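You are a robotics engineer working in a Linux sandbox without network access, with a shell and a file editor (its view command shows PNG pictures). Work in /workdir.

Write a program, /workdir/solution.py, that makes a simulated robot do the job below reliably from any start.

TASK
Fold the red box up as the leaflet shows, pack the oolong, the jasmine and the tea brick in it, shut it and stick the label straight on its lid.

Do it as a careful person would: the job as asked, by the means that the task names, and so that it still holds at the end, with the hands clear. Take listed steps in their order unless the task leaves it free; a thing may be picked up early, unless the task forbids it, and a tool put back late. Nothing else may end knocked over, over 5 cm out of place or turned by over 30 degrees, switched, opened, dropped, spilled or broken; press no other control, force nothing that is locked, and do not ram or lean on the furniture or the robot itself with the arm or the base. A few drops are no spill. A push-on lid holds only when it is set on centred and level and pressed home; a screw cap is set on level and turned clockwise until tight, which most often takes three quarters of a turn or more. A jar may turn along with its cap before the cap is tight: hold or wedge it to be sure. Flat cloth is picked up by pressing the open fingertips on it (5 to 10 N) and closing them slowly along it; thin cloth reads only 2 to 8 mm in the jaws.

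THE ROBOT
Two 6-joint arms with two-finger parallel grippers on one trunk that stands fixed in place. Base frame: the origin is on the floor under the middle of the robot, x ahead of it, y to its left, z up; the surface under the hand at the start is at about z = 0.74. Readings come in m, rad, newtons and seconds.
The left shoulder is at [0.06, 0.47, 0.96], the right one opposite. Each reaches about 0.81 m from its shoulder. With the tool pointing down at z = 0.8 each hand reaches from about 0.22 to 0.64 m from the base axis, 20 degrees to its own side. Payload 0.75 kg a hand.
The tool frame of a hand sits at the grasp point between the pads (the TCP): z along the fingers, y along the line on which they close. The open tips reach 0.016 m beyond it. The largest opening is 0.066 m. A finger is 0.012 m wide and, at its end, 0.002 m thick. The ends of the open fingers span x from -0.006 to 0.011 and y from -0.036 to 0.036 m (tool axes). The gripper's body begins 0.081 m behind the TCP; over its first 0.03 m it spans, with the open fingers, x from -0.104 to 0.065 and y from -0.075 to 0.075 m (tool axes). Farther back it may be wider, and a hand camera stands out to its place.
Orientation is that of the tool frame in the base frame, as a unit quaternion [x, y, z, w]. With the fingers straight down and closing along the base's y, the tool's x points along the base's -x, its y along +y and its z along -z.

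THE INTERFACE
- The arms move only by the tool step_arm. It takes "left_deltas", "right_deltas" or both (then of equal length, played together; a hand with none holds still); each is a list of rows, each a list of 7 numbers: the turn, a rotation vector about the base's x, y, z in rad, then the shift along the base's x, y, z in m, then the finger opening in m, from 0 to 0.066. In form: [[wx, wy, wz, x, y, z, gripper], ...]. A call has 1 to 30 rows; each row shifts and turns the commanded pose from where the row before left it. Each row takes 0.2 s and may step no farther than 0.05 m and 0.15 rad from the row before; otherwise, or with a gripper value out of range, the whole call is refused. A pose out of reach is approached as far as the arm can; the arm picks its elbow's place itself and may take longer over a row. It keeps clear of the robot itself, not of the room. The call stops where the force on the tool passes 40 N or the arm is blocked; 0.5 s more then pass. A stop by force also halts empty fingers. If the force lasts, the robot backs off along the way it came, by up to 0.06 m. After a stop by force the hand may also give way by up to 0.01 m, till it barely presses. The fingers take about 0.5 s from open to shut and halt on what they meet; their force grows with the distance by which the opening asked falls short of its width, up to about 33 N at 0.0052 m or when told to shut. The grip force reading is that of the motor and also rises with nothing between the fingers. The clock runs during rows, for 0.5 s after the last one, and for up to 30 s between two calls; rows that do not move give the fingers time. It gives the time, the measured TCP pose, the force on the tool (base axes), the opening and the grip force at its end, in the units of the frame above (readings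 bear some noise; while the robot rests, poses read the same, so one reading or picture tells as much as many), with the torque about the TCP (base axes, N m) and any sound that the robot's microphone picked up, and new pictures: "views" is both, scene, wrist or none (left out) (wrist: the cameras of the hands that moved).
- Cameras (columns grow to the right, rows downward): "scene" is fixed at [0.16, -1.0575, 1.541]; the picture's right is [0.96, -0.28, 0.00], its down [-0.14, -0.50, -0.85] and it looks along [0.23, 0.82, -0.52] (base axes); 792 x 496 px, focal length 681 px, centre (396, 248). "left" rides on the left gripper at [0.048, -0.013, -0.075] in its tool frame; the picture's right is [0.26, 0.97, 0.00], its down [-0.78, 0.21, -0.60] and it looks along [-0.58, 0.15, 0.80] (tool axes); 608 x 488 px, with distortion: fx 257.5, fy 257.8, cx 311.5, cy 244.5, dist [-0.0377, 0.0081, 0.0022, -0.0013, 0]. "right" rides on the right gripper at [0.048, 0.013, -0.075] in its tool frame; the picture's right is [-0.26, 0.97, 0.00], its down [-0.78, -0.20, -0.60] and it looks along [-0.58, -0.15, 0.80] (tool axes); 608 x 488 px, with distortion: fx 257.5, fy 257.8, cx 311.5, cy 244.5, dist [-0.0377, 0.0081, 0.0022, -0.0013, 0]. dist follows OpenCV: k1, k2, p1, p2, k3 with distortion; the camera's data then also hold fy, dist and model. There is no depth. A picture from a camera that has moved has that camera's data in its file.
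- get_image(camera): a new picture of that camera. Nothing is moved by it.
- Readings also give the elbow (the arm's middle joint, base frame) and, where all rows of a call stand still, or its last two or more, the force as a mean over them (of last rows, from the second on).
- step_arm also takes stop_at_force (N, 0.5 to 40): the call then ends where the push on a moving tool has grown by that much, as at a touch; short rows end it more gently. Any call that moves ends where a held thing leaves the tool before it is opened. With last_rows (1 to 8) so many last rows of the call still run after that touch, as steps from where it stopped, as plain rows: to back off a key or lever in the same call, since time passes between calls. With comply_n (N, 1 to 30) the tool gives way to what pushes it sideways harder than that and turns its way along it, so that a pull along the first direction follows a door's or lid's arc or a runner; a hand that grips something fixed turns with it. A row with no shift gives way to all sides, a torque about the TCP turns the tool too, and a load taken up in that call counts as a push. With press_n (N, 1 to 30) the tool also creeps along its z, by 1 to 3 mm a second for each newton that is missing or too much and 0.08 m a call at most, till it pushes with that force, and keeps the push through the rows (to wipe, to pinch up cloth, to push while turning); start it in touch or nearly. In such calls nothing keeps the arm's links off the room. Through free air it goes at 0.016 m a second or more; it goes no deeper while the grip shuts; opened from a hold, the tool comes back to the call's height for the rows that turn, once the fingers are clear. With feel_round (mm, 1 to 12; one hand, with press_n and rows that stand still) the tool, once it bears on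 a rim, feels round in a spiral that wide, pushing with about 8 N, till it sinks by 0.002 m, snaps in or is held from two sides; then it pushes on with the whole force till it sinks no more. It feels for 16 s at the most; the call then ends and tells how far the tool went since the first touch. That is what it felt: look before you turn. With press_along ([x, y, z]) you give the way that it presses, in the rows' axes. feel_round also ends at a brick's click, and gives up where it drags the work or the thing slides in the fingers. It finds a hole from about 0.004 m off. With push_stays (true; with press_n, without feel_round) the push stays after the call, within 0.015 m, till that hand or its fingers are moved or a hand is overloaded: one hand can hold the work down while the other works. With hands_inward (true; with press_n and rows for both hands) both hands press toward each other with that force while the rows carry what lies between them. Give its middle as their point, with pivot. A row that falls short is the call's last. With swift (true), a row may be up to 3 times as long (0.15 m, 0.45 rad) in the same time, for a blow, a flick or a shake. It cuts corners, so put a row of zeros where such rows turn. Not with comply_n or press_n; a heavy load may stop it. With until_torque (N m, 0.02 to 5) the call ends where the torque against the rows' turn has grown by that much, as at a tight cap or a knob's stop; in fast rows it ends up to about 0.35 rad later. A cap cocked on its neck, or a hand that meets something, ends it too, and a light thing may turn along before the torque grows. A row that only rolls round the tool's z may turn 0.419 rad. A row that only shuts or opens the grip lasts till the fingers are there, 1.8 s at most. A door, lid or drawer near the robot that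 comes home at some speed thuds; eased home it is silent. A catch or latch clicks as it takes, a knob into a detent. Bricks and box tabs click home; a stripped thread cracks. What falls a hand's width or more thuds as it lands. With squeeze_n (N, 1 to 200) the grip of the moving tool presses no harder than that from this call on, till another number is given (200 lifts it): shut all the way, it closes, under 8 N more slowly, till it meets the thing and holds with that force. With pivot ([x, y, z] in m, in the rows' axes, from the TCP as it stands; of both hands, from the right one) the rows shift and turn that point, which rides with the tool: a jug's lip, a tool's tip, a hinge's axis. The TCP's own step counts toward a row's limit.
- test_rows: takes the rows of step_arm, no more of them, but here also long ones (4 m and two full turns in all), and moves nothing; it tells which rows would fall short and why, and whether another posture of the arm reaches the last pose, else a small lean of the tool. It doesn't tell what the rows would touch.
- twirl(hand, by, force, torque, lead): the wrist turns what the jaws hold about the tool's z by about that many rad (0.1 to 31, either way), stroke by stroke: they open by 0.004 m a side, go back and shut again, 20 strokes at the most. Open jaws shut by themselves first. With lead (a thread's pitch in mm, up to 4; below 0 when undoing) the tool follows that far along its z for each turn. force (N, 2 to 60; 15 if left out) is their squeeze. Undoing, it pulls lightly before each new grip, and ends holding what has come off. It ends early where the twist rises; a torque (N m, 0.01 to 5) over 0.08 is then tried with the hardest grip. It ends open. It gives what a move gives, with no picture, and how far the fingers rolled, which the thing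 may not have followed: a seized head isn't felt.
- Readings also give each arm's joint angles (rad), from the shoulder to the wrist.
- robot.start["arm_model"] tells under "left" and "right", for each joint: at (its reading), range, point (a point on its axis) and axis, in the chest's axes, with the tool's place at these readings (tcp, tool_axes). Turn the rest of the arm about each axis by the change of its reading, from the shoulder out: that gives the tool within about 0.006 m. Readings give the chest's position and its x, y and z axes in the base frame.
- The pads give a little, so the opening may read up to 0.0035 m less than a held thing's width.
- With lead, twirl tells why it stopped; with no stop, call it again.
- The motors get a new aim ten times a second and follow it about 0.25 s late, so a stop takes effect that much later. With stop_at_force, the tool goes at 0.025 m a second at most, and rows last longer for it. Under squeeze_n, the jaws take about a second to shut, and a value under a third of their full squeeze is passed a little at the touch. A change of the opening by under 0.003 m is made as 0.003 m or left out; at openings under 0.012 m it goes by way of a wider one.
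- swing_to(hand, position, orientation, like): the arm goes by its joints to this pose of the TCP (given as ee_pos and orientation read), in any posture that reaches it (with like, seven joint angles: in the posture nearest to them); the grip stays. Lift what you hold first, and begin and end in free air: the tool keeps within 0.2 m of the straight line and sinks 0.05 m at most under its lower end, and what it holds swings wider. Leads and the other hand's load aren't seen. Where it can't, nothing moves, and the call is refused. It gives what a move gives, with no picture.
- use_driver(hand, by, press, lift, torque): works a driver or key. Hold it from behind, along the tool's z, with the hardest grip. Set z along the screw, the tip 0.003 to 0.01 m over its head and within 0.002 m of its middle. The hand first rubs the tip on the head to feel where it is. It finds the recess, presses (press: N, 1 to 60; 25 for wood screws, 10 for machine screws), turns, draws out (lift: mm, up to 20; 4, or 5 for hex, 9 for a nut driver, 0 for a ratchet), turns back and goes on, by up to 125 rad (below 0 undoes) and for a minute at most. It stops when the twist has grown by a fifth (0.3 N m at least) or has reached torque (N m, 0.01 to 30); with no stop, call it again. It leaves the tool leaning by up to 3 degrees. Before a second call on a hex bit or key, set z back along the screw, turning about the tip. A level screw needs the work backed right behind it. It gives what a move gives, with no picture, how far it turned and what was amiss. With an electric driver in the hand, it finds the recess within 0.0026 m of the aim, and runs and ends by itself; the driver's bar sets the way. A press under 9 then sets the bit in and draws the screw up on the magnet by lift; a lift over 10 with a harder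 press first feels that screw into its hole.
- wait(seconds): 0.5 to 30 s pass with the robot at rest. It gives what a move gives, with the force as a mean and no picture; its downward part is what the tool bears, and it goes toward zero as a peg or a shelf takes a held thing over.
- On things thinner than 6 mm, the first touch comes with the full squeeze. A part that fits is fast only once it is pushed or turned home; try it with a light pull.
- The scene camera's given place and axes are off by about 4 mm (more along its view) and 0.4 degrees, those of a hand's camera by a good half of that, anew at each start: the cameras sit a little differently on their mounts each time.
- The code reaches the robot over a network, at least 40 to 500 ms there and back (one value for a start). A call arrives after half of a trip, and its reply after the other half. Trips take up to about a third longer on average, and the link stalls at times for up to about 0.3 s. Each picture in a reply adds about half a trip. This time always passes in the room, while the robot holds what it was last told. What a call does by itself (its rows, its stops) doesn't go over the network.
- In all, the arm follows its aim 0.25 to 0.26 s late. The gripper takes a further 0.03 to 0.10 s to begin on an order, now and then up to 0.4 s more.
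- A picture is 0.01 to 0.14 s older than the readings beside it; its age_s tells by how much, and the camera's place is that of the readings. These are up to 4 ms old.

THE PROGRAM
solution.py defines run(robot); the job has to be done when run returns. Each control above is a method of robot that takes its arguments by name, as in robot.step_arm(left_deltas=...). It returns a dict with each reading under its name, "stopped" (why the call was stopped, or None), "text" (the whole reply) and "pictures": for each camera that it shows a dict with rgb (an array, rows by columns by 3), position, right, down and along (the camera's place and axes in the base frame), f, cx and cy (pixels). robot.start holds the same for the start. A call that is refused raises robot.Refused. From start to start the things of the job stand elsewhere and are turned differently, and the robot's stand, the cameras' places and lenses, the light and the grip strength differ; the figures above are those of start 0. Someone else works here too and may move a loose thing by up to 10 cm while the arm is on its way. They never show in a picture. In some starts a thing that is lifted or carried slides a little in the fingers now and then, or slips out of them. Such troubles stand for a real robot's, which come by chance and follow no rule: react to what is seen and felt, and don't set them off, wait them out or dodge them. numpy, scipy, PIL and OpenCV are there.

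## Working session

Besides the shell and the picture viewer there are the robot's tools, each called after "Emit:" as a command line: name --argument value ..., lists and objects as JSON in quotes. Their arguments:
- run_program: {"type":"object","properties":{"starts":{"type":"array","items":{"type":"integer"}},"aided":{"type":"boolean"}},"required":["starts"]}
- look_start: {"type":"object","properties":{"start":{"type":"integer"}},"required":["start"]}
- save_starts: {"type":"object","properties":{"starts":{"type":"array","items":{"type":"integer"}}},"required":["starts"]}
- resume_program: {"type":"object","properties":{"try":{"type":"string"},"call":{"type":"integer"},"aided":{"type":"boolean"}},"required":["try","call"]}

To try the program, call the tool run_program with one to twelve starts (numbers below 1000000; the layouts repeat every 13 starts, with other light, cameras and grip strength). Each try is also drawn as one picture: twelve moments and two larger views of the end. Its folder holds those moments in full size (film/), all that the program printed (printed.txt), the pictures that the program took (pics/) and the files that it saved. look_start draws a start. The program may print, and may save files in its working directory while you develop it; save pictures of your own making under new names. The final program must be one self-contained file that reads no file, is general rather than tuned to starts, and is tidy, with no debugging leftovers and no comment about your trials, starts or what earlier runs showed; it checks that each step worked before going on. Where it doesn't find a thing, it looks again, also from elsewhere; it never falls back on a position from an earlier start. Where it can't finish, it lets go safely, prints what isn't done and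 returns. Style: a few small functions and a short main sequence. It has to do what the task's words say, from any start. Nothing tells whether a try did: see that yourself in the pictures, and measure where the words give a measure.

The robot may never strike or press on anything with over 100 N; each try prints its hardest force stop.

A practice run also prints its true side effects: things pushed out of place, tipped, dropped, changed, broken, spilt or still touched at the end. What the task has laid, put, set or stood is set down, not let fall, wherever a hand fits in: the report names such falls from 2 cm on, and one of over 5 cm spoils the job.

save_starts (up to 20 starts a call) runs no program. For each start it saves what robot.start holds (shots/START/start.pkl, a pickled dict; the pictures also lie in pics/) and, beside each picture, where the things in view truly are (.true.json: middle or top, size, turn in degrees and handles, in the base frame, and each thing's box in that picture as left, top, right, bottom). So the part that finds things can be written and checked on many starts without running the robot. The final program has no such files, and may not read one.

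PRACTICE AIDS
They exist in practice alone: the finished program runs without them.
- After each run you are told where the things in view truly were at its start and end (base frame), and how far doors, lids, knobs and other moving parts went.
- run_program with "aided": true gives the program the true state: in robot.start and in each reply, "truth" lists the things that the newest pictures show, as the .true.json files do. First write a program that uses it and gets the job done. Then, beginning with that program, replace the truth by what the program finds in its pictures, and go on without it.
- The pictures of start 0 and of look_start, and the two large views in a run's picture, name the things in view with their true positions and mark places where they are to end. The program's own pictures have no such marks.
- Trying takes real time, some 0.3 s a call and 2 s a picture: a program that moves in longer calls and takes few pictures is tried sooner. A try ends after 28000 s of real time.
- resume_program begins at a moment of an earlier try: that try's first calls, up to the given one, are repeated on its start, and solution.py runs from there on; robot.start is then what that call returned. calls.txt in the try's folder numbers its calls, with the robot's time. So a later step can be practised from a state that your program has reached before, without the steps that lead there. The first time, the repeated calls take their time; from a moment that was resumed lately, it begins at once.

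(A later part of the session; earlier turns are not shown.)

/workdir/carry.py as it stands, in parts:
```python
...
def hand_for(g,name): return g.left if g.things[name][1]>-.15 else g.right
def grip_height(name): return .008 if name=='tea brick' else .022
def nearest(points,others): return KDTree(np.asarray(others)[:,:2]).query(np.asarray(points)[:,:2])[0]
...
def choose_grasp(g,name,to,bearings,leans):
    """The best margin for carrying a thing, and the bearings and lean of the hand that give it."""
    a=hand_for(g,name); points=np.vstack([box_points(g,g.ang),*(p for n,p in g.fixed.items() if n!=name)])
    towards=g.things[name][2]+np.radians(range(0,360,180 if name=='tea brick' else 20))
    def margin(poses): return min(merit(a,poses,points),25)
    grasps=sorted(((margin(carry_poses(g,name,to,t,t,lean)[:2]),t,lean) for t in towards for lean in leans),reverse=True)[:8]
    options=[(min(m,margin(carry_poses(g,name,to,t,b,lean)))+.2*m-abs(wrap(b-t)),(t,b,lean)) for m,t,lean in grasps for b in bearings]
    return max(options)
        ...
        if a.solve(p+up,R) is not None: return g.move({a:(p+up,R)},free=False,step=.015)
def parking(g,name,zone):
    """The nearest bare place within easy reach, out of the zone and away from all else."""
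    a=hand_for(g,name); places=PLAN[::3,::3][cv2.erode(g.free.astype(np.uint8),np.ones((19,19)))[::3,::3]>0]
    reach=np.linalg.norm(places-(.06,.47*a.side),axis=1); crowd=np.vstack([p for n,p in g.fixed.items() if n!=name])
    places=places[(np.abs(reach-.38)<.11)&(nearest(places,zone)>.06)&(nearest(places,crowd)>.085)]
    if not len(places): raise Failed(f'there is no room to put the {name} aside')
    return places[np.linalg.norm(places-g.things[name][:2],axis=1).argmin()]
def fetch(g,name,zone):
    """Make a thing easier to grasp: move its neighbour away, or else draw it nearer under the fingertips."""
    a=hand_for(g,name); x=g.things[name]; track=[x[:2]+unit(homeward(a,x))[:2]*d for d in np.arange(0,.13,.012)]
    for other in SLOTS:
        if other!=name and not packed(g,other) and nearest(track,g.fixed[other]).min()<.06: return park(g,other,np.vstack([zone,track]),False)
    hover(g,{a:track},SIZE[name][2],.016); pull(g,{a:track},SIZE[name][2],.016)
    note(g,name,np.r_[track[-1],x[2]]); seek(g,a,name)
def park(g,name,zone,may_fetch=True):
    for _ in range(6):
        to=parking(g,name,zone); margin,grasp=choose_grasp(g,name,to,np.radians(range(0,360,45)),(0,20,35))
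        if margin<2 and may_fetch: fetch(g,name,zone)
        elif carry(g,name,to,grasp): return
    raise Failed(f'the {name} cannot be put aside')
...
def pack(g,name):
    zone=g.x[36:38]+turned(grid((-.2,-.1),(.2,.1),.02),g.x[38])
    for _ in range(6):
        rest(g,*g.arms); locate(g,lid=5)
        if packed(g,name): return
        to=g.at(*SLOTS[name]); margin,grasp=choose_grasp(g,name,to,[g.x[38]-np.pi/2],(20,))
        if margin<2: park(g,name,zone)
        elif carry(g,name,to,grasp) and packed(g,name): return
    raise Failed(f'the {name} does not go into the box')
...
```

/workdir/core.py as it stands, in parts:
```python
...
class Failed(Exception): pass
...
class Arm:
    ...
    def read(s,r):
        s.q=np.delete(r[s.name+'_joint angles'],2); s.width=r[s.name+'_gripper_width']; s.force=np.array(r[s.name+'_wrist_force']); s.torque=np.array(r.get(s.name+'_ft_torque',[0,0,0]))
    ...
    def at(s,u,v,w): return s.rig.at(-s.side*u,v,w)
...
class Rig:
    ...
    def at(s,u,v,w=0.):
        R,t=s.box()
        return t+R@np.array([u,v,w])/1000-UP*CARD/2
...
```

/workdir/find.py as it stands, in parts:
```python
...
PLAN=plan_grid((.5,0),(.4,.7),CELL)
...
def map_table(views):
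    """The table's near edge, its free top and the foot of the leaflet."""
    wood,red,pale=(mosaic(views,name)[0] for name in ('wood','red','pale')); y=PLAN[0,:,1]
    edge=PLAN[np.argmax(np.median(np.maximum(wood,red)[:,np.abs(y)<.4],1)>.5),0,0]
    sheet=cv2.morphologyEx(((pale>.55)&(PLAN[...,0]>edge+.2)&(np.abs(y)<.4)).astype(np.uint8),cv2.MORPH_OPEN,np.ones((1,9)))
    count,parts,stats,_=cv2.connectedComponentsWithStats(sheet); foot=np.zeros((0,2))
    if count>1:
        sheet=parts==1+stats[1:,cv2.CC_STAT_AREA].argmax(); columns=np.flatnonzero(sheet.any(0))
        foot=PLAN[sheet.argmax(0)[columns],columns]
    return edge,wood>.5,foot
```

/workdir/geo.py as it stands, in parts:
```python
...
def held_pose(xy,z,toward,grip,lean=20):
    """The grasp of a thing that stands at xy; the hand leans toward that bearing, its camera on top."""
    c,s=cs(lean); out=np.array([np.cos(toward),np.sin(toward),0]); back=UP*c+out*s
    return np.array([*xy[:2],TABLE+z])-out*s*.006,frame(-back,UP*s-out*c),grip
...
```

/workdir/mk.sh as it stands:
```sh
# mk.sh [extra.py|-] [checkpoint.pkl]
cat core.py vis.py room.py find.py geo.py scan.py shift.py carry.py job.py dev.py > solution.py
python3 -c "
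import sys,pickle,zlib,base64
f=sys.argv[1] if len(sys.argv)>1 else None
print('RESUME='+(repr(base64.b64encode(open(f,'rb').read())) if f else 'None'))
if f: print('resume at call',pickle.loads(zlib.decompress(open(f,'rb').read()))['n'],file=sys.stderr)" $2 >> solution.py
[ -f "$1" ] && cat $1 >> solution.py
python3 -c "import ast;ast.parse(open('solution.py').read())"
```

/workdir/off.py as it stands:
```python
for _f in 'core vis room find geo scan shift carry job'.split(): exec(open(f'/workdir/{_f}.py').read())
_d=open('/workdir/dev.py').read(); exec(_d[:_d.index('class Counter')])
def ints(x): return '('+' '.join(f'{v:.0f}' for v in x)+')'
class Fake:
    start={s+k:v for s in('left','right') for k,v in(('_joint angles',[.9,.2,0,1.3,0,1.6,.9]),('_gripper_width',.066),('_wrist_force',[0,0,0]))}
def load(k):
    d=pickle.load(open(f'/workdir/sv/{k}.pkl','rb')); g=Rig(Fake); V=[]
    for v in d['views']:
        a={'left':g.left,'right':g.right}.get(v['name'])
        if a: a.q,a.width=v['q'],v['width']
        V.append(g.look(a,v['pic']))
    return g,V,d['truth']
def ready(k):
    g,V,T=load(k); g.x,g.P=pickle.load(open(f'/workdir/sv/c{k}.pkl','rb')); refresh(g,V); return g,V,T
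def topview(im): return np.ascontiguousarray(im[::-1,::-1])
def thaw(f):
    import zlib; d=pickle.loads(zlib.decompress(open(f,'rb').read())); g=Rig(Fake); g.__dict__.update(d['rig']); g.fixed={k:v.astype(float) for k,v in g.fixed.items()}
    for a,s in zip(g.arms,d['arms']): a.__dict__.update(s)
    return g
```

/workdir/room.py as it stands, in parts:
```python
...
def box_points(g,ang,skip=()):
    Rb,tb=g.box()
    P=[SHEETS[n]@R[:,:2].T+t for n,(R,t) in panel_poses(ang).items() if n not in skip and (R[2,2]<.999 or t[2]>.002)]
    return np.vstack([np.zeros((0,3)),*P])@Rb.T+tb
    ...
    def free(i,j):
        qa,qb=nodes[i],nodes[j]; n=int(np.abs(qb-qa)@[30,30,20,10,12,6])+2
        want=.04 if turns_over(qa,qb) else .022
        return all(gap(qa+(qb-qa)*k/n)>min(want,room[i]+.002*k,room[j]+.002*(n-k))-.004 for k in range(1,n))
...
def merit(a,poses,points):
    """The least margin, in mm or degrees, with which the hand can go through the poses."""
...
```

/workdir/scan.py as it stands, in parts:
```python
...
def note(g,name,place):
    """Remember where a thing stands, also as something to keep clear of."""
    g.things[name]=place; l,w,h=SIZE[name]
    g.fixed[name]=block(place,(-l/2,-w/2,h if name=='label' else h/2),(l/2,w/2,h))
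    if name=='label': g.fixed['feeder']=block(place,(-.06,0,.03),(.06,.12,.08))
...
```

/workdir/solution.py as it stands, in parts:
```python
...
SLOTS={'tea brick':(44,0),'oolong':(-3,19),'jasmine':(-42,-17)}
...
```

```bash
cd /workdir; cat > t.py <<'E'
exec(open('off.py').read())
g=Rig(Fake); g.x[36:]=.373,.029,-1.63; g.fixed={'x':np.array([[2,2,2.]])}
g.ang=dict(back=90,front=90,**{n+s:v for s in 'LR' for n,v in dict(outer=90,top=90,inner=90,bear=90,fear=90).items()})
for lean in (14,20,26,32):
    print(lean,[round(merit(g.left,[held_pose(g.at(*SLOTS[n]),grip_height(n)+z,g.x[38]-np.pi/2,w,lean) for z in (.067,0.002)],box_points(g,g.ang))) for n,w in zip(SLOTS,(.054,.054,.04))])
n='tea brick'
for xy in ((.34,.45),(.44,.49),(.5,.41),(.535,.53),(.55,.3),(.3,.55)):
    out=[]
    for yaw in range(0,180,30):
        note(g,n,np.r_[xy,np.radians(yaw)]); m,gr=choose_grasp(g,n,g.at(*SLOTS[n]),[g.x[38]-np.pi/2],(14,20,26)); out.append(f'{yaw}:{m:.0f}/{gr[2]}')
    print(xy,*out)
E
python3 t.py
```

```text
14 [9, -4, 4]
20 [9, -1, 8]
26 [9, 8, 8]
32 [8, 18, 8]
(0.34, 0.45) 0:-5/14 30:11/26 60:16/20 90:17/20 120:16/20 150:16/20
(0.44, 0.49) 0:-8/26 30:6/20 60:17/20 90:17/20 120:16/20 150:16/20
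(0.5, 0.41) 0:4/14 30:17/20 60:17/20 90:17/20 120:16/20 150:16/20
(0.535, 0.53) 0:-9/26 30:12/20 60:17/20 90:17/20 120:16/20 150:16/20
(0.55, 0.3) 0:18/20 30:18/20 60:17/20 90:17/20 120:5/14 150:3/14
(0.3, 0.55) 0:-49/14 30:-7/14 60:14/26 90:16/20 120:16/20 150:16/20
```

```bash
cd /workdir; python3 - <<'E'
s=open('carry.py').read()
i=s.index("def parking"); j=s.index("def fetch")
s=s[:i]+'''def parking(g,name,zone):
    """The nearest bare place within easy reach, out of the zone and away from all else."""
    a=hand_for(g,name); places=PLAN[::2,::2][cv2.erode(g.free.astype(np.uint8),np.ones((19,19)))[::2,::2]>0]
    reach=np.linalg.norm(places-(.06,.47*a.side),axis=1); crowd=np.vstack([p for n,p in g.fixed.items() if n!=name])
    margin=np.minimum.reduce([.14-np.abs(reach-.38),nearest(places,zone)-.04,nearest(places,crowd)-.06])
    if margin.max()<0: raise Failed(f'there is no room to put the {name} aside')
    return places[(np.linalg.norm(places-g.things[name][:2],axis=1)-20*np.minimum(margin,.02)).argmin()]
'''+s[j:]
s=s.replace("choose_grasp(g,name,to,np.radians(range(0,360,45)),(0,20,35))","choose_grasp(g,name,to,np.radians((60,90,120,240,270,300) if name=='tea brick' else range(0,360,45)),(0,20,35))").replace("[g.x[38]-np.pi/2],(20,))","[g.x[38]-np.pi/2],(20,28))")
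open('carry.py','w').write(s)
s=open('find.py').read()
s=s.replace("return edge,wood>.5,foot","top=cv2.morphologyEx((np.maximum(wood,red)>.5).astype(np.uint8),cv2.MORPH_CLOSE,np.ones((17,17)))\n    return edge,(top>0)&(PLAN[...,0]>edge)&(np.abs(y)<.62),foot")
open('find.py','w').write(s)
E
sed -i 's/np.radians(range(0,360,45)),(0,20,35)/np.radians((60,90,120,240,270,300) if n=="tea brick" else range(0,360,45)),(0,20,35)/; s/,(20,))/,(20,28))/' t_plan.py; time python3 t_plan.py 3 5 6 7 8 9 10 11 12
```

```text
3 goal (359 20) label -62 -61.0 (392 30 -114) (399 18 -93) clear 15 2.4s 0.2s
     o(263 318)>(320 430) 30(320 315 20) j(384 313)>(440 420) 30(320 315 20) t(526 264)>(540 350) 25(8 60 0) |o 20 |j 15 |t 17
5 goal (373 29) label -84 -83.0 (515 -14 90) (413 27 267) clear 43 2.5s 0.6s
     t(353 274)>(350 440) 23(40 60 0) j(467 381)>(470 430) 30(320 315 20) o(497 290)>(550 360) 30(320 315 0) |o 21 |j 15 |t 17
6 goal (406 47) label -57 -57.0 (448 110 112) (446 45 267) clear 68 2.2s 0.4s
     j(413 273)>(450 450) 30(320 315 20) o(624 214)>(550 380) 29(120 90 35) |o 20 |j 15 |t -61
7 goal (373 29) label -82 -82.0 (402 -19 -87) (413 27 -93) clear 77 2.1s 0.1s
     j(300 356)>(320 440) 30(320 315 20) o(383 281)>(450 430) 30(320 315 20) t(541 353)>(540 360) 25(132 120 0) |o 21 |j 14 |t 16
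8 goal (373 52) label -102 -101.0 (400 -22 -110) (413 49 -93) clear 48 2.3s 0.1s
     j(321 245)>(320 460) 30(320 315 35) o(508 214)>(520 410) 30(320 315 0) |o 20 |j 14 |t 7
9 goal (373 29) label -102 -102.0 (399 10 -82) (413 27 -93) clear 57 2.4s 0.1s
     t(383 298)>(380 440) 24(314 300 0) j(424 217)>(530 360) 30(320 315 0) |o 21 |j 15 |t 16
10 goal (373 29) label -67 -66.0 (361 47 -82) (413 27 -93) clear 45 2.4s 0.2s
     o(379 303)>(380 440) 30(280 270 20) j(387 228)>(520 390) 30(320 315 20) t(479 278)>(480 500) 25(28 60 0) |o 20 |j 15 |t 17
11 goal (373 29) label -53 -51.0 (365 -30 26) (398 -22 -4) (413 27 -93) clear 21 2.4s 0.7s
     o(308 328)>(320 440) 30(320 315 20) j(478 335)>(520 370) 30(320 315 0) t(562 230)>(440 440) 15(340 300 0) |o 20 |j 15 |t 16
12 goal (373 34) label -62 -62.0 (437 -44 -19) (416 -40 -38) (413 31 -93) clear 17 2.4s 0.2s
     o(264 252)>(320 450) 30(320 315 35) t(483 237)>(440 440) 25(34 60 0) |o 20 |j 15 |t 17
real	0m41.247s
user	0m39.929s
sys	0m0.919s
```

```bash
cd /workdir; sh mk.sh - && wc solution.py
```

```text
 1257  5174 79252 solution.py
```

Emit:
run_program --starts '[33,28,31,35]' --aided true

```text
start 33: the program ran to its end; ended at 812 s after 502 calls; force stops 0; side effects: none; picture: runs/062_start33/film.png
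truly, at the start (base frame, m): red box middle [0.358, -0.025, 0.741], turned -88.0 degrees; oolong middle [0.382, 0.275, 0.758], turned -54.0 degrees; red box inside top [0.362, -0.025, 0.743], turned -88.0 degrees; jasmine middle [0.301, 0.354, 0.758], turned 36.0 degrees; tea brick middle [0.54, 0.345, 0.751], turned 130.0 degrees; label middle [0.579, -0.317, 0.815], turned -82.0 degrees; red box front wall middle [0.281, -0.029, 0.741], turned to 0.0 degrees (shut 90.0, open 0.0); red box back wall middle [0.435, -0.022, 0.741], turned to -0.0 degrees (shut 90.0, open 0.0); red box right outer wall middle [0.363, -0.144, 0.741], turned to -0.0 degrees (shut 90.0, open 0.0); red box right front ear middle [0.287, -0.141, 0.741], turned to -0.0 degrees (shut 90.0, open 0.0); red box right back ear middle [0.438, -0.134, 0.741], turned to 0.0 degrees (shut 90.0, open 0.0); red box right wall top middle [0.364, -0.173, 0.741], turned to -0.0 degrees (shut 90.0, open 0.0); red box left outer wall middle [0.353, 0.094, 0.741], turned to -0.0 degrees (shut 90.0, open 0.0); red box left front ear middle [0.278, 0.084, 0.741], turned to -0.0 degrees (shut 90.0, open 0.0); red box right inner wall middle [0.365, -0.201, 0.741], turned to 0.0 degrees (shut 90.0, open 0.0); red box left back ear middle [0.429, 0.09, 0.741], turned to 0.0 degrees (shut 90.0, open 0.0)
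truly, at the end (base frame, m): red box middle [0.382, 0.016, 0.741], turned -98.0 degrees; oolong middle [0.448, 0.426, 0.758], turned -59.0 degrees; red box inside top [0.386, 0.016, 0.743], turned -98.0 degrees; jasmine middle [0.317, 0.439, 0.758], turned 31.0 degrees; tea brick middle [0.539, 0.357, 0.751], turned 121.0 degrees; label middle [0.579, -0.317, 0.815], turned -82.0 degrees; red box right front ear middle [0.33, -0.07, 0.772], turned to 82.7 degrees (shut 90.0, open 0.0); red box right inner wall middle [0.356, -0.156, 0.75], turned to 18.4 degrees (shut 90.0, open 0.0); red box right wall top middle [0.36, -0.13, 0.742], turned to 0.2 degrees (shut 90.0, open 0.0); red box left front ear middle [0.357, 0.115, 0.772], turned to 79.5 degrees (shut 90.0, open 0.0); red box right lid wing middle [0.462, -0.097, 0.833], turned to 0.1 degrees (shut 90.0, open 0.0); red box right outer wall middle [0.364, -0.101, 0.742], turned to 0.1 degrees (shut 90.0, open 0.0); red box left inner wall middle [0.407, 0.189, 0.749], turned to 16.5 degrees (shut 90.0, open 0.0); red box right back ear middle [0.41, -0.083, 0.773], turned to 77.9 degrees (shut 90.0, open 0.0); red box left wall top middle [0.403, 0.163, 0.742], turned to 0.5 degrees (shut 90.0, open 0.0); red box left outer wall middle [0.399, 0.134, 0.742], turned to 0.0 degrees (shut 90.0, open 0.0)
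truly, parts that move: red box front wall turns from 90 (shut) to 0 (open) degrees: 0 at the start, 0 to 142 on the way, 70.5 at the end; red box back wall turns from 90 (shut) to 0 (open) degrees: -0 at the start, -0 to 141.5 on the way, 64.4 at the end; red box right outer wall turns from 90 (shut) to 0 (open) degrees: -0 at the start, -0.3 to 0.8 on the way, 0.1 at the end; red box right front ear turns from 90 (shut) to 0 (open) degrees: -0 at the start, -8.3 to 153.2 on the way, 82.7 at the end; red box right back ear turns from 90 (shut) to 0 (open) degrees: 0 at the start, -1.1 to 144.9 on the way, 77.9 at the end; red box right wall top turns from 90 (shut) to 0 (open) degrees: -0 at the start, -0 to 4.2 on the way, 0.2 at the end; red box left outer wall turns from 90 (shut) to 0 (open) degrees: -0 at the start, -0.3 to 2.9 on the way, 0 at the end; red box left front ear turns from 90 (shut) to 0 (open) degrees: -0 at the start, -22.4 to 149.3 on the way, 79.5 at the end
 -94) err(5 -2 -0) l(-108 53 35)e(-0 3 2)w1.8 r(-3 8 6)e(2 -3 1)w3.8
327   fit 0.91 back=26/nan bearL=22/24 box(374 19 -94) err(4 -2 0)
327  > turn_wall 1
342  * over back=142 bearL=-24 fearL=23 front=24 innerL=17 box(354 21 -99) err(24 -5 5) l(-116 31 27)e(-2 1 -1)w2.4
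350   fit 0.90 back=75/nan bearL=2/nan box(359 24 -102) err(5 -3 0)
350  > turn_wall -1
365  * over back=69 bearL=3 fearL=-22 fearR=-8 front=142 innerL=17 innerR=19 box(368 17 -99) err(-4 5 -2) l(-115 -35 25)e(-1 -5 -3)w2.8
373   fit 0.85 front=78/nan fearL=3/2 box(369 20 -94) err(5 -4 -0)
373 STEP 4 folding the ears in
373  > fold_ear_pair left
390  * bearL back=68 bearL=150 fearL=2 front=75 box(369 20 -94) err(5 -4 -0) l(-63 31 20)e(3 -0 0)w0.0 r(78 -12 7)e(2 -3 2)w3.5
406  * fearL back=68 bearL=80 fearL=149 front=70 innerR=18 box(369 20 -95) err(4 -4 1) l(-63 -30 24)e(3 0 2)w0.0 r(78 -11 6)e(2 -3 1)w3.5
414   fit 0.89 bearL=83/nan fearL=82/80 back=68/nan front=73/nan box(370 20 -94) err(5 -2 -0)
414  > fold_ear_pair right
423  * stroked back=84 bearL=87 fearL=83 front=70 innerL=17 box(373 18 -92) err(1 -0 -2) l(-92 10 6)e(-2 -4 -0)w2.8
436  * bearR back=84 bearL=87 bearR=145 fearL=83 innerL=17 box(373 18 -92) err(1 -0 -2) l(-92 10 6)e(-2 -4 0)w2.8 r(65 31 21)e(-0 0 1)w0.0
451  * fearR bearL=87 bearR=78 fearL=83 fearR=153 front=70 innerL=17 box(374 18 -92) err(0 -0 -2) l(-92 10 6)e(-2 -4 0)w2.8 r(63 -30 23)e(-3 1 1)w0.0
460   fit 0.89 bearR=83/78 fearR=82/83 back=73/nan front=74/nan box(377 16 -93) err(5 -2 0)
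460 STEP 5 rolling the side walls in
463 FAILED in pinch : the card is not between the fingers l(-68 54 88)e(0 2 0)w0.0
463  > back_off left
465  > back_off right
471   fit 0.88 lid=-10/nan outerR=0/0 topR=1/0 innerR=19/18 box(378 16 -95) err(5 -2 -0)
477 FAILED in pinch : the card is not between the fingers l(-67 51 88)e(1 -1 0)w0.0
477  > back_off left
479  > back_off right
485   fit 0.90 lid=-11/nan outerR=2/0 topR=1/0 innerR=14/18 box(380 16 -97) err(5 -2 0)
491 FAILED in pinch : the card is not between the fingers l(-68 53 89)e(0 1 1)w0.0
491  > back_off left
493  > back_off right
499   fit 0.90 lid=-12/nan outerR=2/0 topR=2/0 innerR=13/18 box(382 16 -98) err(4 -1 -0)
499 GAVE UP Failed('the right wall does not latch') ['fold_sides:1070', 'insist:918']
502 END bearR=78 fearL=80 fearR=83 innerL=16 innerR=18 outerL=0 outerR=0 topL=0 topR=0 wingR=0 box(382 16 -98) err(4 -1 -0)
502 END oolon(-415 8 18 39 0) jasmi(-410 -123 18 129 0) tea b(-360 108 11 -141 0) label(302 241 75 16 0)

start 28: the program ran to its end; ended at 411 s after 227 calls; force stops 0; side effects: none; picture: runs/062_start28/film.png
truly, at the start (base frame, m): red box middle [0.394, 0.049, 0.741], turned -100.0 degrees; oolong middle [0.266, 0.235, 0.758], turned 122.0 degrees; red box inside top [0.398, 0.048, 0.743], turned -100.0 degrees; jasmine middle [0.618, 0.382, 0.758], turned 112.0 degrees; tea brick middle [0.508, 0.286, 0.751], turned 75.0 degrees; label middle [0.549, -0.314, 0.815], turned -105.0 degrees; red box right outer wall middle [0.374, -0.069, 0.741], turned to -0.0 degrees (shut 90.0, open 0.0); red box right front ear middle [0.3, -0.049, 0.741], turned to -0.0 degrees (shut 90.0, open 0.0); red box right wall top middle [0.369, -0.097, 0.741], turned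 to -0.0 degrees (shut 90.0, open 0.0); red box right inner wall middle [0.364, -0.125, 0.741], turned to 0.0 degrees (shut 90.0, open 0.0); red box left inner wall middle [0.424, 0.222, 0.741], turned to 0.0 degrees (shut 90.0, open 0.0); red box right back ear middle [0.449, -0.075, 0.741], turned to 0.0 degrees (shut 90.0, open 0.0); red box front wall middle [0.318, 0.062, 0.741], turned to 0.0 degrees (shut 90.0, open 0.0); red box left wall top middle [0.419, 0.194, 0.741], turned to -0.0 degrees (shut 90.0, open 0.0); red box left outer wall middle [0.414, 0.166, 0.741], turned to -0.0 degrees (shut 90.0, open 0.0); red box left front ear middle [0.338, 0.172, 0.741], turned to -0.0 degrees (shut 90.0, open 0.0)
truly, at the end (base frame, m): red box middle [0.394, 0.049, 0.741], turned -100.0 degrees; oolong middle [0.318, 0.437, 0.758], turned 117.0 degrees; red box inside top [0.398, 0.048, 0.743], turned -100.0 degrees; jasmine middle [0.618, 0.382, 0.758], turned 112.0 degrees; tea brick middle [0.515, 0.353, 0.751], turned 58.0 degrees; label middle [0.549, -0.314, 0.815], turned -105.0 degrees; red box left front ear middle [0.338, 0.172, 0.741], turned to -0.0 degrees (shut 90.0, open 0.0); red box right inner wall middle [0.364, -0.125, 0.741], turned to 0.0 degrees (shut 90.0, open 0.0); red box right wall top middle [0.369, -0.097, 0.741], turned to -0.0 degrees (shut 90.0, open 0.0); red box left inner wall middle [0.424, 0.222, 0.741], turned to 0.0 degrees (shut 90.0, open 0.0); red box left wall top middle [0.419, 0.194, 0.741], turned to -0.0 degrees (shut 90.0, open 0.0); red box left outer wall middle [0.414, 0.166, 0.741], turned to -0.0 degrees (shut 90.0, open 0.0); red box right front ear middle [0.3, -0.049, 0.741], turned to -0.0 degrees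 (shut 90.0, open 0.0); red box right outer wall middle [0.374, -0.069, 0.741], turned to -0.0 degrees (shut 90.0, open 0.0); red box front wall middle [0.318, 0.062, 0.741], turned to 0.0 degrees (shut 90.0, open 0.0); red box right back ear middle [0.449, -0.075, 0.741], turned to 0.0 degrees (shut 90.0, open 0.0)
truly, parts that move: red box right outer wall turns from 90 (shut) to 0 (open) degrees: -0 at the start, -0 to -0 on the way, -0 at the end; red box right front ear turns from 90 (shut) to 0 (open) degrees: -0 at the start, -0 to -0 on the way, -0 at the end; red box right wall top turns from 90 (shut) to 0 (open) degrees: -0 at the start, -0 to -0 on the way, -0 at the end; red box right inner wall turns from 90 (shut) to 0 (open) degrees: 0 at the start, 0 to 0 on the way, 0 at the end; red box left inner wall turns from 90 (shut) to 0 (open) degrees: 0 at the start, 0 to 0 on the way, 0 at the end; red box right back ear turns from 90 (shut) to 0 (open) degrees: 0 at the start, 0 to 0 on the way, 0 at the end; red box front wall turns from 90 (shut) to 0 (open) degrees: 0 at the start, 0 to 0 on the way, 0 at the end; red box left wall top turns from 90 (shut) to 0 (open) degrees: -0 at the start, -0 to -0 on the way, -0 at the end
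5)
29   look oolong 1 (267 238 0) (1 3 758 122 0)
41   look oolong 2 (318 441 360) (0 4 758 117 0)
41  grasp tea brick (520 360) 25 (74 60 0)
43   look tea brick 2 (511 294 74) (3 8 751 75 0)
54   look tea brick 1 (521 359 61) (3 8 751 60 0)
58   fit 0.89 box(394 49 -100) err(4 3 1)
58  grasp tea brick (520 360) 25 (242 240 0)
60   look tea brick None (521 359 61) (-10 78 751 60 0)
60  > seek left tea brick
64   look tea brick 72 (533 288 61) (2 7 751 60 0)
64  grasp tea brick (520 360) 25 (61 60 0)
66   look tea brick 1 (534 288 61) (3 7 751 60 0)
78   look tea brick 2 (519 362 58) (3 8 751 59 0)
82   fit 0.89 box(394 49 -100) err(4 3 1)
82  grasp tea brick (520 360) 25 (239 240 0)
84   look tea brick 3 (516 362 58) (0 8 751 59 0)
96   look tea brick 1 (519 361 242) (1 8 751 60 0)
100   fit 0.89 box(394 49 -100) err(4 3 1)
100  grasp tea brick (520 360) 25 (242 240 0)
102   look tea brick 1 (518 361 242) (0 8 751 60 0)
113   look tea brick 4 (516 361 239) (0 8 751 59 0)
117   fit 0.89 box(394 49 -100) err(4 3 1)
117  grasp tea brick (520 360) 25 (418 60 0)
119   look tea brick 3 (519 361 239) (3 8 751 59 0)
131   look tea brick 2 (522 360 61) (2 8 751 60 0)
135   fit 0.89 box(394 49 -100) err(4 3 1)
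135  grasp tea brick (520 360) 25 (61 60 0)
137   look tea brick 0 (522 360 61) (2 8 751 60 0)
149   look tea brick 1 (519 359 58) (2 8 751 59 0)
153   fit 0.89 box(394 49 -100) err(4 3 1)
153  grasp tea brick (520 360) 25 (58 60 0)
155   look tea brick 0 (519 359 58) (2 8 751 59 0)
167   look tea brick 4 (524 360 61) (3 8 751 60 0)
171   fit 0.90 box(394 49 -100) err(4 3 1)
171  grasp tea brick (520 360) 25 (61 60 0)
173   look tea brick 1 (523 360 61) (2 8 751 60 0)
185   look tea brick 1 (520 361 58) (3 8 751 59 0)
189   fit 0.90 box(394 49 -100) err(4 3 1)
189  grasp tea brick (520 360) 25 (239 240 0)
191   look tea brick 3 (517 361 58) (0 8 751 59 0)
202   look tea brick 2 (520 362 242) (0 8 751 60 0)
206   fit 0.90 box(394 49 -100) err(4 3 1)
206  grasp tea brick (520 360) 25 (422 60 0)
208   look tea brick 2 (522 362 242) (2 8 751 60 0)
220   look tea brick 2 (518 361 58) (3 8 751 58 0)
224   fit 0.90 box(394 49 -100) err(3 3 1)
224 GAVE UP Failed('the blank does not slide to where the hands can fold it') ['place_blank:799']
227 END bearR=0 fearL=-0 fearR=-0 front=0 innerL=0 innerR=0 outerL=-0 outerR=-0 topL=-0 topR=-0 box(394 49 -100) err(3 3 1)
227 END oolon(-369 -142 18 -143 0) jasmi(-367 163 18 -148 0) tea b(-320 66 11 158 0) label(331 216 75 -5 0)

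start 31: the program ran to its end; ended at 313 s after 230 calls; force stops 0; side effects: none; picture: runs/062_start31/film.png
truly, at the start (base frame, m): red box middle [0.554, -0.016, 0.741], turned 90.0 degrees; oolong middle [0.499, 0.287, 0.758], turned -98.0 degrees; red box inside top [0.55, -0.016, 0.743], turned 90.0 degrees; jasmine middle [0.47, 0.379, 0.758], turned -46.0 degrees; tea brick middle [0.354, 0.27, 0.751], turned 40.0 degrees; label middle [0.411, -0.364, 0.815], turned -83.0 degrees; red box tuck flap middle [0.33, -0.015, 0.741], turned to -0.0 degrees (shut 90.0, open 0.0); red box left lid wing middle [0.401, -0.116, 0.741], turned to 0.0 degrees (shut 90.0, open 0.0); red box lid middle [0.402, -0.016, 0.741], turned to -0.0 degrees (shut 90.0, open 0.0); red box right lid wing middle [0.401, 0.085, 0.741], turned to 0.0 degrees (shut 90.0, open 0.0); red box back wall middle [0.477, -0.016, 0.741], turned to -0.0 degrees (shut 90.0, open 0.0); red box left back ear middle [0.478, -0.128, 0.741], turned to 0.0 degrees (shut 90.0, open 0.0); red box right back ear middle [0.479, 0.096, 0.741], turned to 0.0 degrees (shut 90.0, open 0.0); red box left outer wall middle [0.554, -0.135, 0.741], turned to -0.0 degrees (shut 90.0, open 0.0); red box left wall top middle [0.554, -0.164, 0.741], turned to -0.0 degrees (shut 90.0, open 0.0); red box left inner wall middle [0.554, -0.192, 0.741], turned to 0.0 degrees (shut 90.0, open 0.0)
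truly, at the end (base frame, m): red box middle [0.554, -0.016, 0.741], turned 90.0 degrees; oolong middle [0.551, 0.517, 0.758], turned -103.0 degrees; red box inside top [0.55, -0.016, 0.743], turned 90.0 degrees; jasmine middle [0.481, 0.425, 0.758], turned -51.0 degrees; tea brick middle [0.363, 0.431, 0.751], turned 60.0 degrees; label middle [0.411, -0.364, 0.815], turned -83.0 degrees; red box left lid wing middle [0.401, -0.116, 0.741], turned to 0.0 degrees (shut 90.0, open 0.0); red box tuck flap middle [0.33, -0.015, 0.741], turned to -0.0 degrees (shut 90.0, open 0.0); red box right lid wing middle [0.401, 0.085, 0.741], turned to 0.0 degrees (shut 90.0, open 0.0); red box left back ear middle [0.478, -0.128, 0.741], turned to 0.0 degrees (shut 90.0, open 0.0); red box lid middle [0.402, -0.016, 0.741], turned to -0.0 degrees (shut 90.0, open 0.0); red box right back ear middle [0.479, 0.096, 0.741], turned to 0.0 degrees (shut 90.0, open 0.0); label feeder middle [0.471, -0.357, 0.777], turned -83.0 degrees; red box back wall middle [0.477, -0.016, 0.741], turned to -0.0 degrees (shut 90.0, open 0.0); red box right inner wall middle [0.555, 0.16, 0.741], turned to 0.0 degrees (shut 90.0, open 0.0); red box left wall top middle [0.554, -0.164, 0.741], turned to -0.0 degrees (shut 90.0, open 0.0)
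truly, parts that move: red box tuck flap turns from 90 (shut) to 0 (open) degrees: -0 at the start, -0 to -0 on the way, -0 at the end; red box left lid wing turns from 90 (shut) to 0 (open) degrees: 0 at the start, 0 to 0 on the way, 0 at the end; red box lid turns from 90 (shut) to 0 (open) degrees: -0 at the start, -0 to -0 on the way, -0 at the end; red box right lid wing turns from 90 (shut) to 0 (open) degrees: 0 at the start, 0 to 0 on the way, 0 at the end; red box back wall turns from 90 (shut) to 0 (open) degrees: -0 at the start, -0 to -0 on the way, -0 at the end; red box left back ear turns from 90 (shut) to 0 (open) degrees: 0 at the start, 0 to 0 on the way, 0 at the end; red box right back ear turns from 90 (shut) to 0 (open) degrees: 0 at the start, 0 to 0 on the way, 0 at the end; red box left outer wall turns from 90 (shut) to 0 (open) degrees: -0 at the start, -0 to -0 on the way, -0 at the end
blank
27  grasp tea brick (360 440) 24 (40 60 0)
29   look tea brick 3 (351 276 40) (-3 6 751 40 0)
41   look tea brick 2 (359 442 58) (-3 5 751 60 0)
41  grasp jasmine (480 430) 30 (320 315 20)
43   look jasmine 0 (468 385 0) (-2 6 758 -46 0)
55   look jasmine 1 (481 431 360) (0 6 758 -51 0)
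55  grasp oolong (550 520) 30 (320 315 0)
57   look oolong 2 (497 294 0) (-2 7 758 -98 0)
69   look oolong 3 (549 523 360) (-2 6 758 -103 0)
73   fit 0.88 box(554 -16 90) err(2 3 -0)
73  grasp tea brick (360 440) 23 (58 60 0)
75   look tea brick 1 (358 443 58) (-4 6 751 60 0)
84   look tea brick 2 (361 442 61) (-3 6 751 61 0)
88   fit 0.89 box(554 -16 90) err(2 3 -0)
88  grasp tea brick (360 440) 23 (61 60 0)
90   look tea brick 0 (361 442 61) (-3 6 751 61 0)
101   look tea brick 2 (359 442 58) (-4 6 751 60 0)
105   fit 0.89 box(554 -16 90) err(2 3 -0)
105  grasp tea brick (360 440) 23 (58 60 0)
107   look tea brick 1 (360 442 58) (-3 6 751 60 0)
118   look tea brick 1 (359 441 61) (-3 6 751 61 0)
122   fit 0.89 box(554 -16 90) err(2 3 -0)
122  grasp tea brick (360 440) 23 (61 60 0)
124   look tea brick 0 (359 441 61) (-3 6 751 61 0)
134   look tea brick 4 (364 441 58) (-3 6 751 60 0)
138   fit 0.89 box(554 -16 90) err(2 3 -0)
138  grasp tea brick (360 440) 23 (58 60 0)
140   look tea brick 0 (364 441 58) (-3 6 751 60 0)
152   look tea brick 2 (358 440 61) (-3 6 751 61 0)
156   fit 0.90 box(554 -16 90) err(2 3 -0)
156  grasp tea brick (360 440) 23 (61 60 0)
158   look tea brick 0 (358 440 61) (-3 6 751 61 0)
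169   look tea brick 2 (362 439 55) (-3 6 751 59 0)
173   fit 0.90 box(554 -16 90) err(2 3 -0)
173  grasp tea brick (360 440) 23 (55 60 0)
175   look tea brick 1 (362 440 59) (-3 7 751 59 0)
187   look tea brick 4 (356 439 58) (-4 6 751 60 0)
191   fit 0.90 box(554 -16 90) err(2 3 -0)
191  grasp tea brick (360 440) 23 (58 60 0)
193   look tea brick 0 (356 439 58) (-4 6 751 60 0)
205   look tea brick 2 (360 442 58) (-4 6 751 59 0)
209   fit 0.89 box(554 -16 90) err(2 3 -0)
209  grasp tea brick (360 440) 23 (58 60 0)
211   look tea brick 0 (360 442 58) (-4 6 751 59 0)
223   look tea brick 3 (359 437 61) (-4 6 751 60 0)
227   fit 0.89 box(554 -16 90) err(2 3 -0)
227 GAVE UP Failed('the blank does not slide to where the hands can fold it') ['place_blank:799']
230 END back=-0 bearL=0 bearR=0 innerR=0 lid=-0 topL=-0 tuck=-0 wingL=0 wingR=0 box(554 -16 90) err(2 3 -0)
230 END oolon(533 3 18 167 0) jasmi(441 73 18 -141 0) tea b(447 191 11 -30 0) label(-348 143 75 -173 0)

start 35: the program ran to its end; ended at 718 s after 460 calls; force stops 1, the hardest at 40 N; side effects: none; picture: runs/062_start35/film.png
truly, at the start (base frame, m): red box middle [0.361, 0.004, 0.741], turned -82.0 degrees; oolong middle [0.596, 0.235, 0.758], turned 51.0 degrees; red box inside top [0.365, 0.005, 0.743], turned -82.0 degrees; jasmine middle [0.428, 0.216, 0.758], turned -179.0 degrees; tea brick middle [0.387, 0.296, 0.751], turned -46.0 degrees; label middle [0.458, -0.344, 0.815], turned -102.0 degrees; red box left inner wall middle [0.337, 0.179, 0.741], turned to 0.0 degrees (shut 90.0, open 0.0); red box left wall top middle [0.341, 0.151, 0.741], turned to 0.0 degrees (shut 90.0, open 0.0); red box left outer wall middle [0.345, 0.122, 0.741], turned to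 -0.0 degrees (shut 90.0, open 0.0); red box left back ear middle [0.421, 0.126, 0.741], turned to 0.0 degrees (shut 90.0, open 0.0); red box right outer wall middle [0.376, -0.114, 0.741], turned to -0.0 degrees (shut 90.0, open 0.0); red box right front ear middle [0.3, -0.117, 0.741], turned to -0.0 degrees (shut 90.0, open 0.0); red box right wall top middle [0.38, -0.142, 0.741], turned to -0.0 degrees (shut 90.0, open 0.0); red box left front ear middle [0.271, 0.106, 0.741], turned to -0.0 degrees (shut 90.0, open 0.0); red box front wall middle [0.285, -0.006, 0.741], turned to 0.0 degrees (shut 90.0, open 0.0); red box left lid wing middle [0.499, 0.124, 0.741], turned to 0.0 degrees (shut 90.0, open 0.0)
truly, at the end (base frame, m): red box middle [0.376, 0.024, 0.741], turned -89.0 degrees; oolong middle [0.596, 0.235, 0.758], turned 51.0 degrees; red box inside top [0.38, 0.024, 0.743], turned -89.0 degrees; jasmine middle [0.533, 0.357, 0.758], turned 177.0 degrees; tea brick middle [0.384, 0.438, 0.751], turned -61.0 degrees; label middle [0.458, -0.344, 0.815], turned -102.0 degrees; red box left inner wall middle [0.374, 0.199, 0.749], turned to 15.9 degrees (shut 90.0, open 0.0); red box right front ear middle [0.338, -0.069, 0.772], turned to 84.3 degrees (shut 90.0, open 0.0); red box right inner wall middle [0.378, -0.151, 0.749], turned to 16.5 degrees (shut 90.0, open 0.0); red box left front ear middle [0.336, 0.118, 0.772], turned to 78.0 degrees (shut 90.0, open 0.0); red box left wall top middle [0.374, 0.172, 0.742], turned to 0.7 degrees (shut 90.0, open 0.0); red box right wall top middle [0.378, -0.124, 0.742], turned to 0.3 degrees (shut 90.0, open 0.0); red box left lid wing middle [0.472, 0.125, 0.833], turned to -1.2 degrees (shut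 90.0, open 0.0); red box right outer wall middle [0.378, -0.095, 0.742], turned to 0.0 degrees (shut 90.0, open 0.0); red box left outer wall middle [0.375, 0.143, 0.742], turned to 0.1 degrees (shut 90.0, open 0.0); red box left back ear middle [0.417, 0.119, 0.773], turned to 79.3 degrees (shut 90.0, open 0.0)
truly, parts that move: red box left inner wall turns from 90 (shut) to 0 (open) degrees: 0 at the start, 0 to 38 on the way, 15.9 at the end; red box left wall top turns from 90 (shut) to 0 (open) degrees: 0 at the start, 0 to 7.9 on the way, 0.7 at the end; red box left outer wall turns from 90 (shut) to 0 (open) degrees: -0 at the start, -0.3 to 2.9 on the way, 0.1 at the end; red box left back ear turns from 90 (shut) to 0 (open) degrees: 0 at the start, -24.4 to 150.8 on the way, 79.3 at the end; red box right outer wall turns from 90 (shut) to 0 (open) degrees: -0 at the start, -0.3 to 0.7 on the way, 0 at the end; red box right front ear turns from 90 (shut) to 0 (open) degrees: -0 at the start, -1.2 to 156.7 on the way, 84.3 at the end; red box right wall top turns from 90 (shut) to 0 (open) degrees: -0 at the start, -0 to 4.7 on the way, 0.3 at the end; red box left front ear turns from 90 (shut) to 0 (open) degrees: -0 at the start, -23.3 to 146.2 on the way, 78 at the end
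1 -1 1) l(-65 -31 21)e(1 -0 -1)w0.0 r(79 -11 7)e(3 -2 2)w4.1
333   fit 0.91 bearL=86/79 fearL=82/78 back=65/nan front=73/nan box(383 22 -95) err(1 -1 1)
333  > fold_ear_pair right
342  * stroked back=83 bearL=83 fearL=78 front=70 innerL=16 box(393 14 -90) err(-10 7 -4) l(-90 11 6)e(1 -3 0)w3.1
345   see r bearR=-0/-1 back=67/nan box(393 14 -90) err(-10 7 -4)
349 STOPPED stopped in row 2 (right hand): the force on the tool passed its limit at 40 N (the readings are from after the
349 FAILED in move from sweep : stopped in row 2 (right hand): the force on the tool passed its limit at 40 N (the reading l(-92 11 6)e(-2 -3 0)w3.1 r(118 41 36)e(0 0 0)w0.0
349  > back_off left
351  > back_off right
359   fit 0.90 bearR=6/27 fearR=-1/-1 back=68/nan front=71/nan box(395 13 -89) err(2 1 1)
359  > fold_ear_pair right
369  * stroked back=86 bearL=86 fearL=81 front=70 innerL=16 box(402 12 -85) err(-5 2 -3) l(-93 9 6)e(-3 -5 -0)w3.1
372   see r bearR=6/26 back=70/nan box(402 12 -85) err(-5 2 -3)
383  * bearR back=86 bearL=86 bearR=145 fearL=81 innerL=16 box(402 12 -84) err(-5 2 -4) l(-93 8 6)e(-3 -6 0)w2.7 r(65 32 19)e(-0 1 -1)w0.0
386   see r fearR=-1/-1 front=73/nan box(402 12 -84) err(-5 2 -4)
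397  * fearR bearL=86 bearR=78 fearL=81 fearR=157 front=70 innerL=16 box(402 12 -84) err(-5 2 -4) l(-93 8 6)e(-3 -6 -0)w2.7 r(65 -31 22)e(-1 -0 0)w0.0
406   fit 0.90 bearR=82/77 fearR=82/84 back=71/nan front=74/nan box(407 7 -86) err(1 0 1)
406 STEP 5 rolling the side walls in
416   fit 0.89 lid=-4/nan box(372 22 -85) err(0 -0 0)
422 FAILED in pinch : the card is not between the fingers l(-69 54 88)e(-1 2 -0)w0.0
422  > back_off left
424  > back_off right
430   fit 0.91 lid=-9/nan outerR=-1/0 topR=-0/0 innerR=20/16 box(375 24 -88) err(0 -1 1)
435 FAILED in pinch : the card is not between the fingers l(-68 52 89)e(0 -0 1)w0.0
435  > back_off left
437  > back_off right
443   fit 0.90 lid=-10/nan outerR=0/0 topR=-2/0 innerR=19/16 box(376 24 -89) err(-0 -0 1)
449 FAILED in pinch : the card is not between the fingers l(-69 51 86)e(-1 -1 -2)w0.0
449  > back_off left
451  > back_off right
457   fit 0.91 lid=-11/nan outerR=0/0 topR=-2/0 innerR=19/16 box(376 24 -89) err(0 -1 1)
457 GAVE UP Failed('the right wall does not latch') ['fold_sides:1070', 'insist:918']
460 END bearL=79 fearL=78 fearR=84 innerL=16 innerR=16 outerL=0 outerR=0 topL=1 topR=0 wingL=-1 box(376 24 -89) err(0 -1 1)
460 END oolon(-207 224 18 140 0) jasmi(-330 163 18 -94 0) tea b(-414 15 11 28 0) label(369 76 75 -13 0)
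```

```bash
cd /workdir; cut -c1-200 runs/062_start33/printed.txt | head -75 | tail -52; echo; cut -c1-200 runs/062_start35/printed.txt | head -58 | tail -48
```

```text
120   look tea brick 1 (539 359 298) (2 3 751 119 0)
124   fit 0.88 box(358 -25 -88) err(4 -2 1)
124  grasp tea brick (540 360) 25 (478 120 0)
126   look tea brick 3 (541 361 298) (4 5 751 119 0)
138   look tea brick 1 (540 359 122) (4 5 751 121 0)
142   fit 0.88 box(358 -25 -88) err(4 -1 1)
142  grasp tea brick (540 360) 25 (302 300 0)
144   look tea brick 2 (538 358 122) (2 4 751 121 0)
156   look tea brick 1 (540 361 298) (1 4 751 119 0)
160   fit 0.88 box(358 -25 -88) err(4 -2 1)
160  grasp tea brick (540 360) 25 (298 300 0)
162   look tea brick 0 (540 361 298) (1 4 751 119 0)
172   look tea brick 1 (539 359 302) (1 3 751 121 0)
176   fit 0.88 box(358 -25 -88) err(4 -2 1)
176  grasp tea brick (540 360) 25 (302 300 0)
178   look tea brick 1 (539 358 301) (1 2 751 121 0)
190   look tea brick 3 (543 360 302) (1 3 751 120 0)
194   fit 0.89 box(358 -25 -88) err(4 -2 1)
194  grasp tea brick (540 360) 25 (482 120 0)
196   look tea brick 3 (545 362 298) (3 5 751 120 0)
208   look tea brick 4 (543 362 122) (4 5 751 121 0)
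212   fit 0.89 box(358 -25 -88) err(4 -2 1)
212  slide (402 -25 -87) (413 27 -93)
216   fit 0.98 box(358 -25 -88) err(3 -2 1)
226   fit 0.89 box(372 23 -95) err(5 -1 1)
226 STEP 2 creasing the flaps
226  > lever_up inner 14
230   fit 0.93 box(372 23 -95) err(5 -1 0)
241  * levered innerL=39 innerR=43 topL=5 topR=4 box(372 23 -95) err(5 -1 0) l(-167 -29 19)e(-2 -4 -2)w50.0 r(167 -28 21)e(2 -3 0)w51.1
248   fit 0.88 innerL=16/17 innerR=18/19 box(373 24 -94) err(4 -2 -0)
248  > lever_up fear 12
250   fit 0.91 box(373 24 -94) err(4 -3 -0)
259  * levered fearL=47 innerL=17 innerR=19 box(373 24 -94) err(4 -3 -0) l(-104 -74 20)e(-1 -3 -1)w50.0
266   fit 0.88 fearL=16/22 box(373 21 -94) err(4 -2 -0)
266  > lever_up bear 22
268   fit 0.91 box(373 21 -94) err(3 -1 -0)
276  * levered bearL=45 fearL=22 innerL=17 innerR=19 box(372 22 -95) err(4 -2 1) l(-104 67 19)e(-2 -4 -2)w50.0
283   fit 0.88 bearL=16/20 box(373 18 -95) err(5 -2 1)
283 STEP 3 raising the long walls
283  > lift_wall -1
296  * lifted bearL=20 fearL=42 front=53 innerL=17 box(374 18 -94) err(3 -2 -0) l(-110 -56 32)e(-3 -0 -1)w1.8 r(-1 -11 6)e(4 -2 1)w3.8
306   fit 0.89 front=26/nan fearL=23/23 box(375 19 -94) err(4 -3 -0)
306  > lift_wall 1
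318  * lifted back=62 bearL=41 fearL=23 front=24 innerL=17 box(374 19 -94) err(5 -2 -0) l(-108 53 35)e(-0 3 2)w1.8 r(-3 8 6)e(2 -3 1)w3.8
327   fit 0.91 back=26/nan bearL=22/24 box(374 19 -94) err(4 -2 0)
327  > turn_wall 1
342  * over back=142 bearL=-24 fearL=23 front=24 innerL=17 box(354 21 -99) err(24 -5 5) l(-116 31 27)e(-2 1 -1)w2.4
350   fit 0.90 back=75/nan bearL=2/nan box(359 24 -102) err(5 -3 0)
350  > turn_wall -1
365  * over back=69 bearL=3 fearL=-22 fearR=-8 front=142 innerL=17 innerR=19 box(368 17 -99) err(-4 5 -2) l(-115 -35 25)e(-1 -5 -3)w2.8
373   fit 0.85 front=78/nan fearL=3/2 box(369 20 -94) err(5 -4 -0)
373 STEP 4 folding the ears in

55   look jasmine 87 (492 275 0) (-2 4 758 -178 0)
55  grasp jasmine (530 360) 30 (320 315 0)
57   look jasmine 1 (491 275 0) (-3 4 758 -178 0)
67   look jasmine 3 (528 362 360) (-5 5 758 177 0)
71   fit 0.90 box(361 4 -82) err(-1 2 0)
71  slide (400 11 -82) (413 27 -93)
75   fit 0.98 box(361 4 -82) err(-2 1 0)
85   fit 0.90 box(364 20 -86) err(-1 2 0)
85  slide (403 25 -86) (413 27 -93)
89   fit 0.98 box(364 20 -86) err(-3 1 0)
99   fit 0.90 box(363 32 -90) err(-1 1 0)
99  slide (402 33 -90) (413 27 -93)
103   fit 0.98 box(363 32 -90) err(-2 0 0)
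113   fit 0.90 box(376 22 -90) err(-1 0 0)
113  slide (415 23 -90) (413 27 -93)
117   fit 0.98 box(376 22 -90) err(-3 -0 0)
127   fit 0.90 box(379 38 -96) err(-1 1 0)
127  slide (418 35 -96) (413 27 -93)
131   fit 0.98 box(379 38 -96) err(-2 -0 0)
141   fit 0.90 box(376 25 -92) err(-1 1 1)
141 STEP 2 creasing the flaps
141  > lever_up inner 14
145   fit 0.93 box(376 25 -92) err(-2 -0 0)
160  * levered innerL=38 innerR=40 topL=8 topR=4 box(376 25 -92) err(-2 -0 0) l(-166 -28 21)e(-1 -3 -1)w51.7 r(166 -26 22)e(1 -1 1)w50.7
167   fit 0.89 innerL=17/16 innerR=16/17 box(377 24 -92) err(-0 0 0)
167  > lever_up fear 12
169   fit 0.95 box(377 24 -92) err(-1 -0 0)
177  * levered fearL=47 innerL=16 innerR=17 box(378 24 -92) err(-2 -0 0) l(-103 -75 20)e(-1 -4 -1)w50.7
184   fit 0.89 fearL=22/21 box(379 21 -92) err(-0 -0 0)
184  > lever_up bear 22
186   fit 0.95 box(379 21 -92) err(-2 -0 -0)
196  * levered bearL=46 fearL=21 innerL=16 innerR=17 box(378 21 -93) err(-1 -0 1) l(-103 67 20)e(-1 -4 -2)w51.0
203   fit 0.89 bearL=18/21 box(380 19 -94) err(-1 -0 1)
203 STEP 3 raising the long walls
203  > lift_wall -1
216  * lifted bearL=21 fearL=41 front=53 innerL=16 box(380 19 -94) err(-0 -0 1) l(-113 -57 32)e(-5 -1 -1)w2.0 r(-2 -12 8)e(3 -2 3)w3.7
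226   fit 0.91 front=27/25 fearL=24/23 box(380 20 -94) err(-0 -1 1)
226  > lift_wall 1
238  * lifted back=59 bearL=42 fearL=23 front=25 innerL=16 box(381 19 -94) err(-1 0 1) l(-108 56 38)e(-1 5 5)w2.0 r(-3 10 7)e(3 -1 2)w4.4
247   fit 0.91 back=24/nan bearL=22/23 box(381 19 -94) err(0 0 0)
247  > turn_wall 1
262  * over back=141 bearL=-24 fearL=23 innerL=16 innerR=17 box(361 21 -99) err(19 -3 5) tilt2 l(-116 30 27)e(-3 1 -1)w2.4
270   fit 0.90 back=70/nan bearL=2/nan box(368 23 -103) err(0 -0 1)
270  > turn_wall -1
285  * over back=68 bearL=3 fearL=-23 front=142 innerL=16 innerR=17 box(380 19 -102) err(-12 4 -0) l(-117 -33 25)e(-4 -3 -3)w2.4
293   fit 0.90 front=79/nan fearL=-0/2 box(383 22 -95) err(-0 -2 1)
293 STEP 4 folding the ears in
293  > fold_ear_pair left
```

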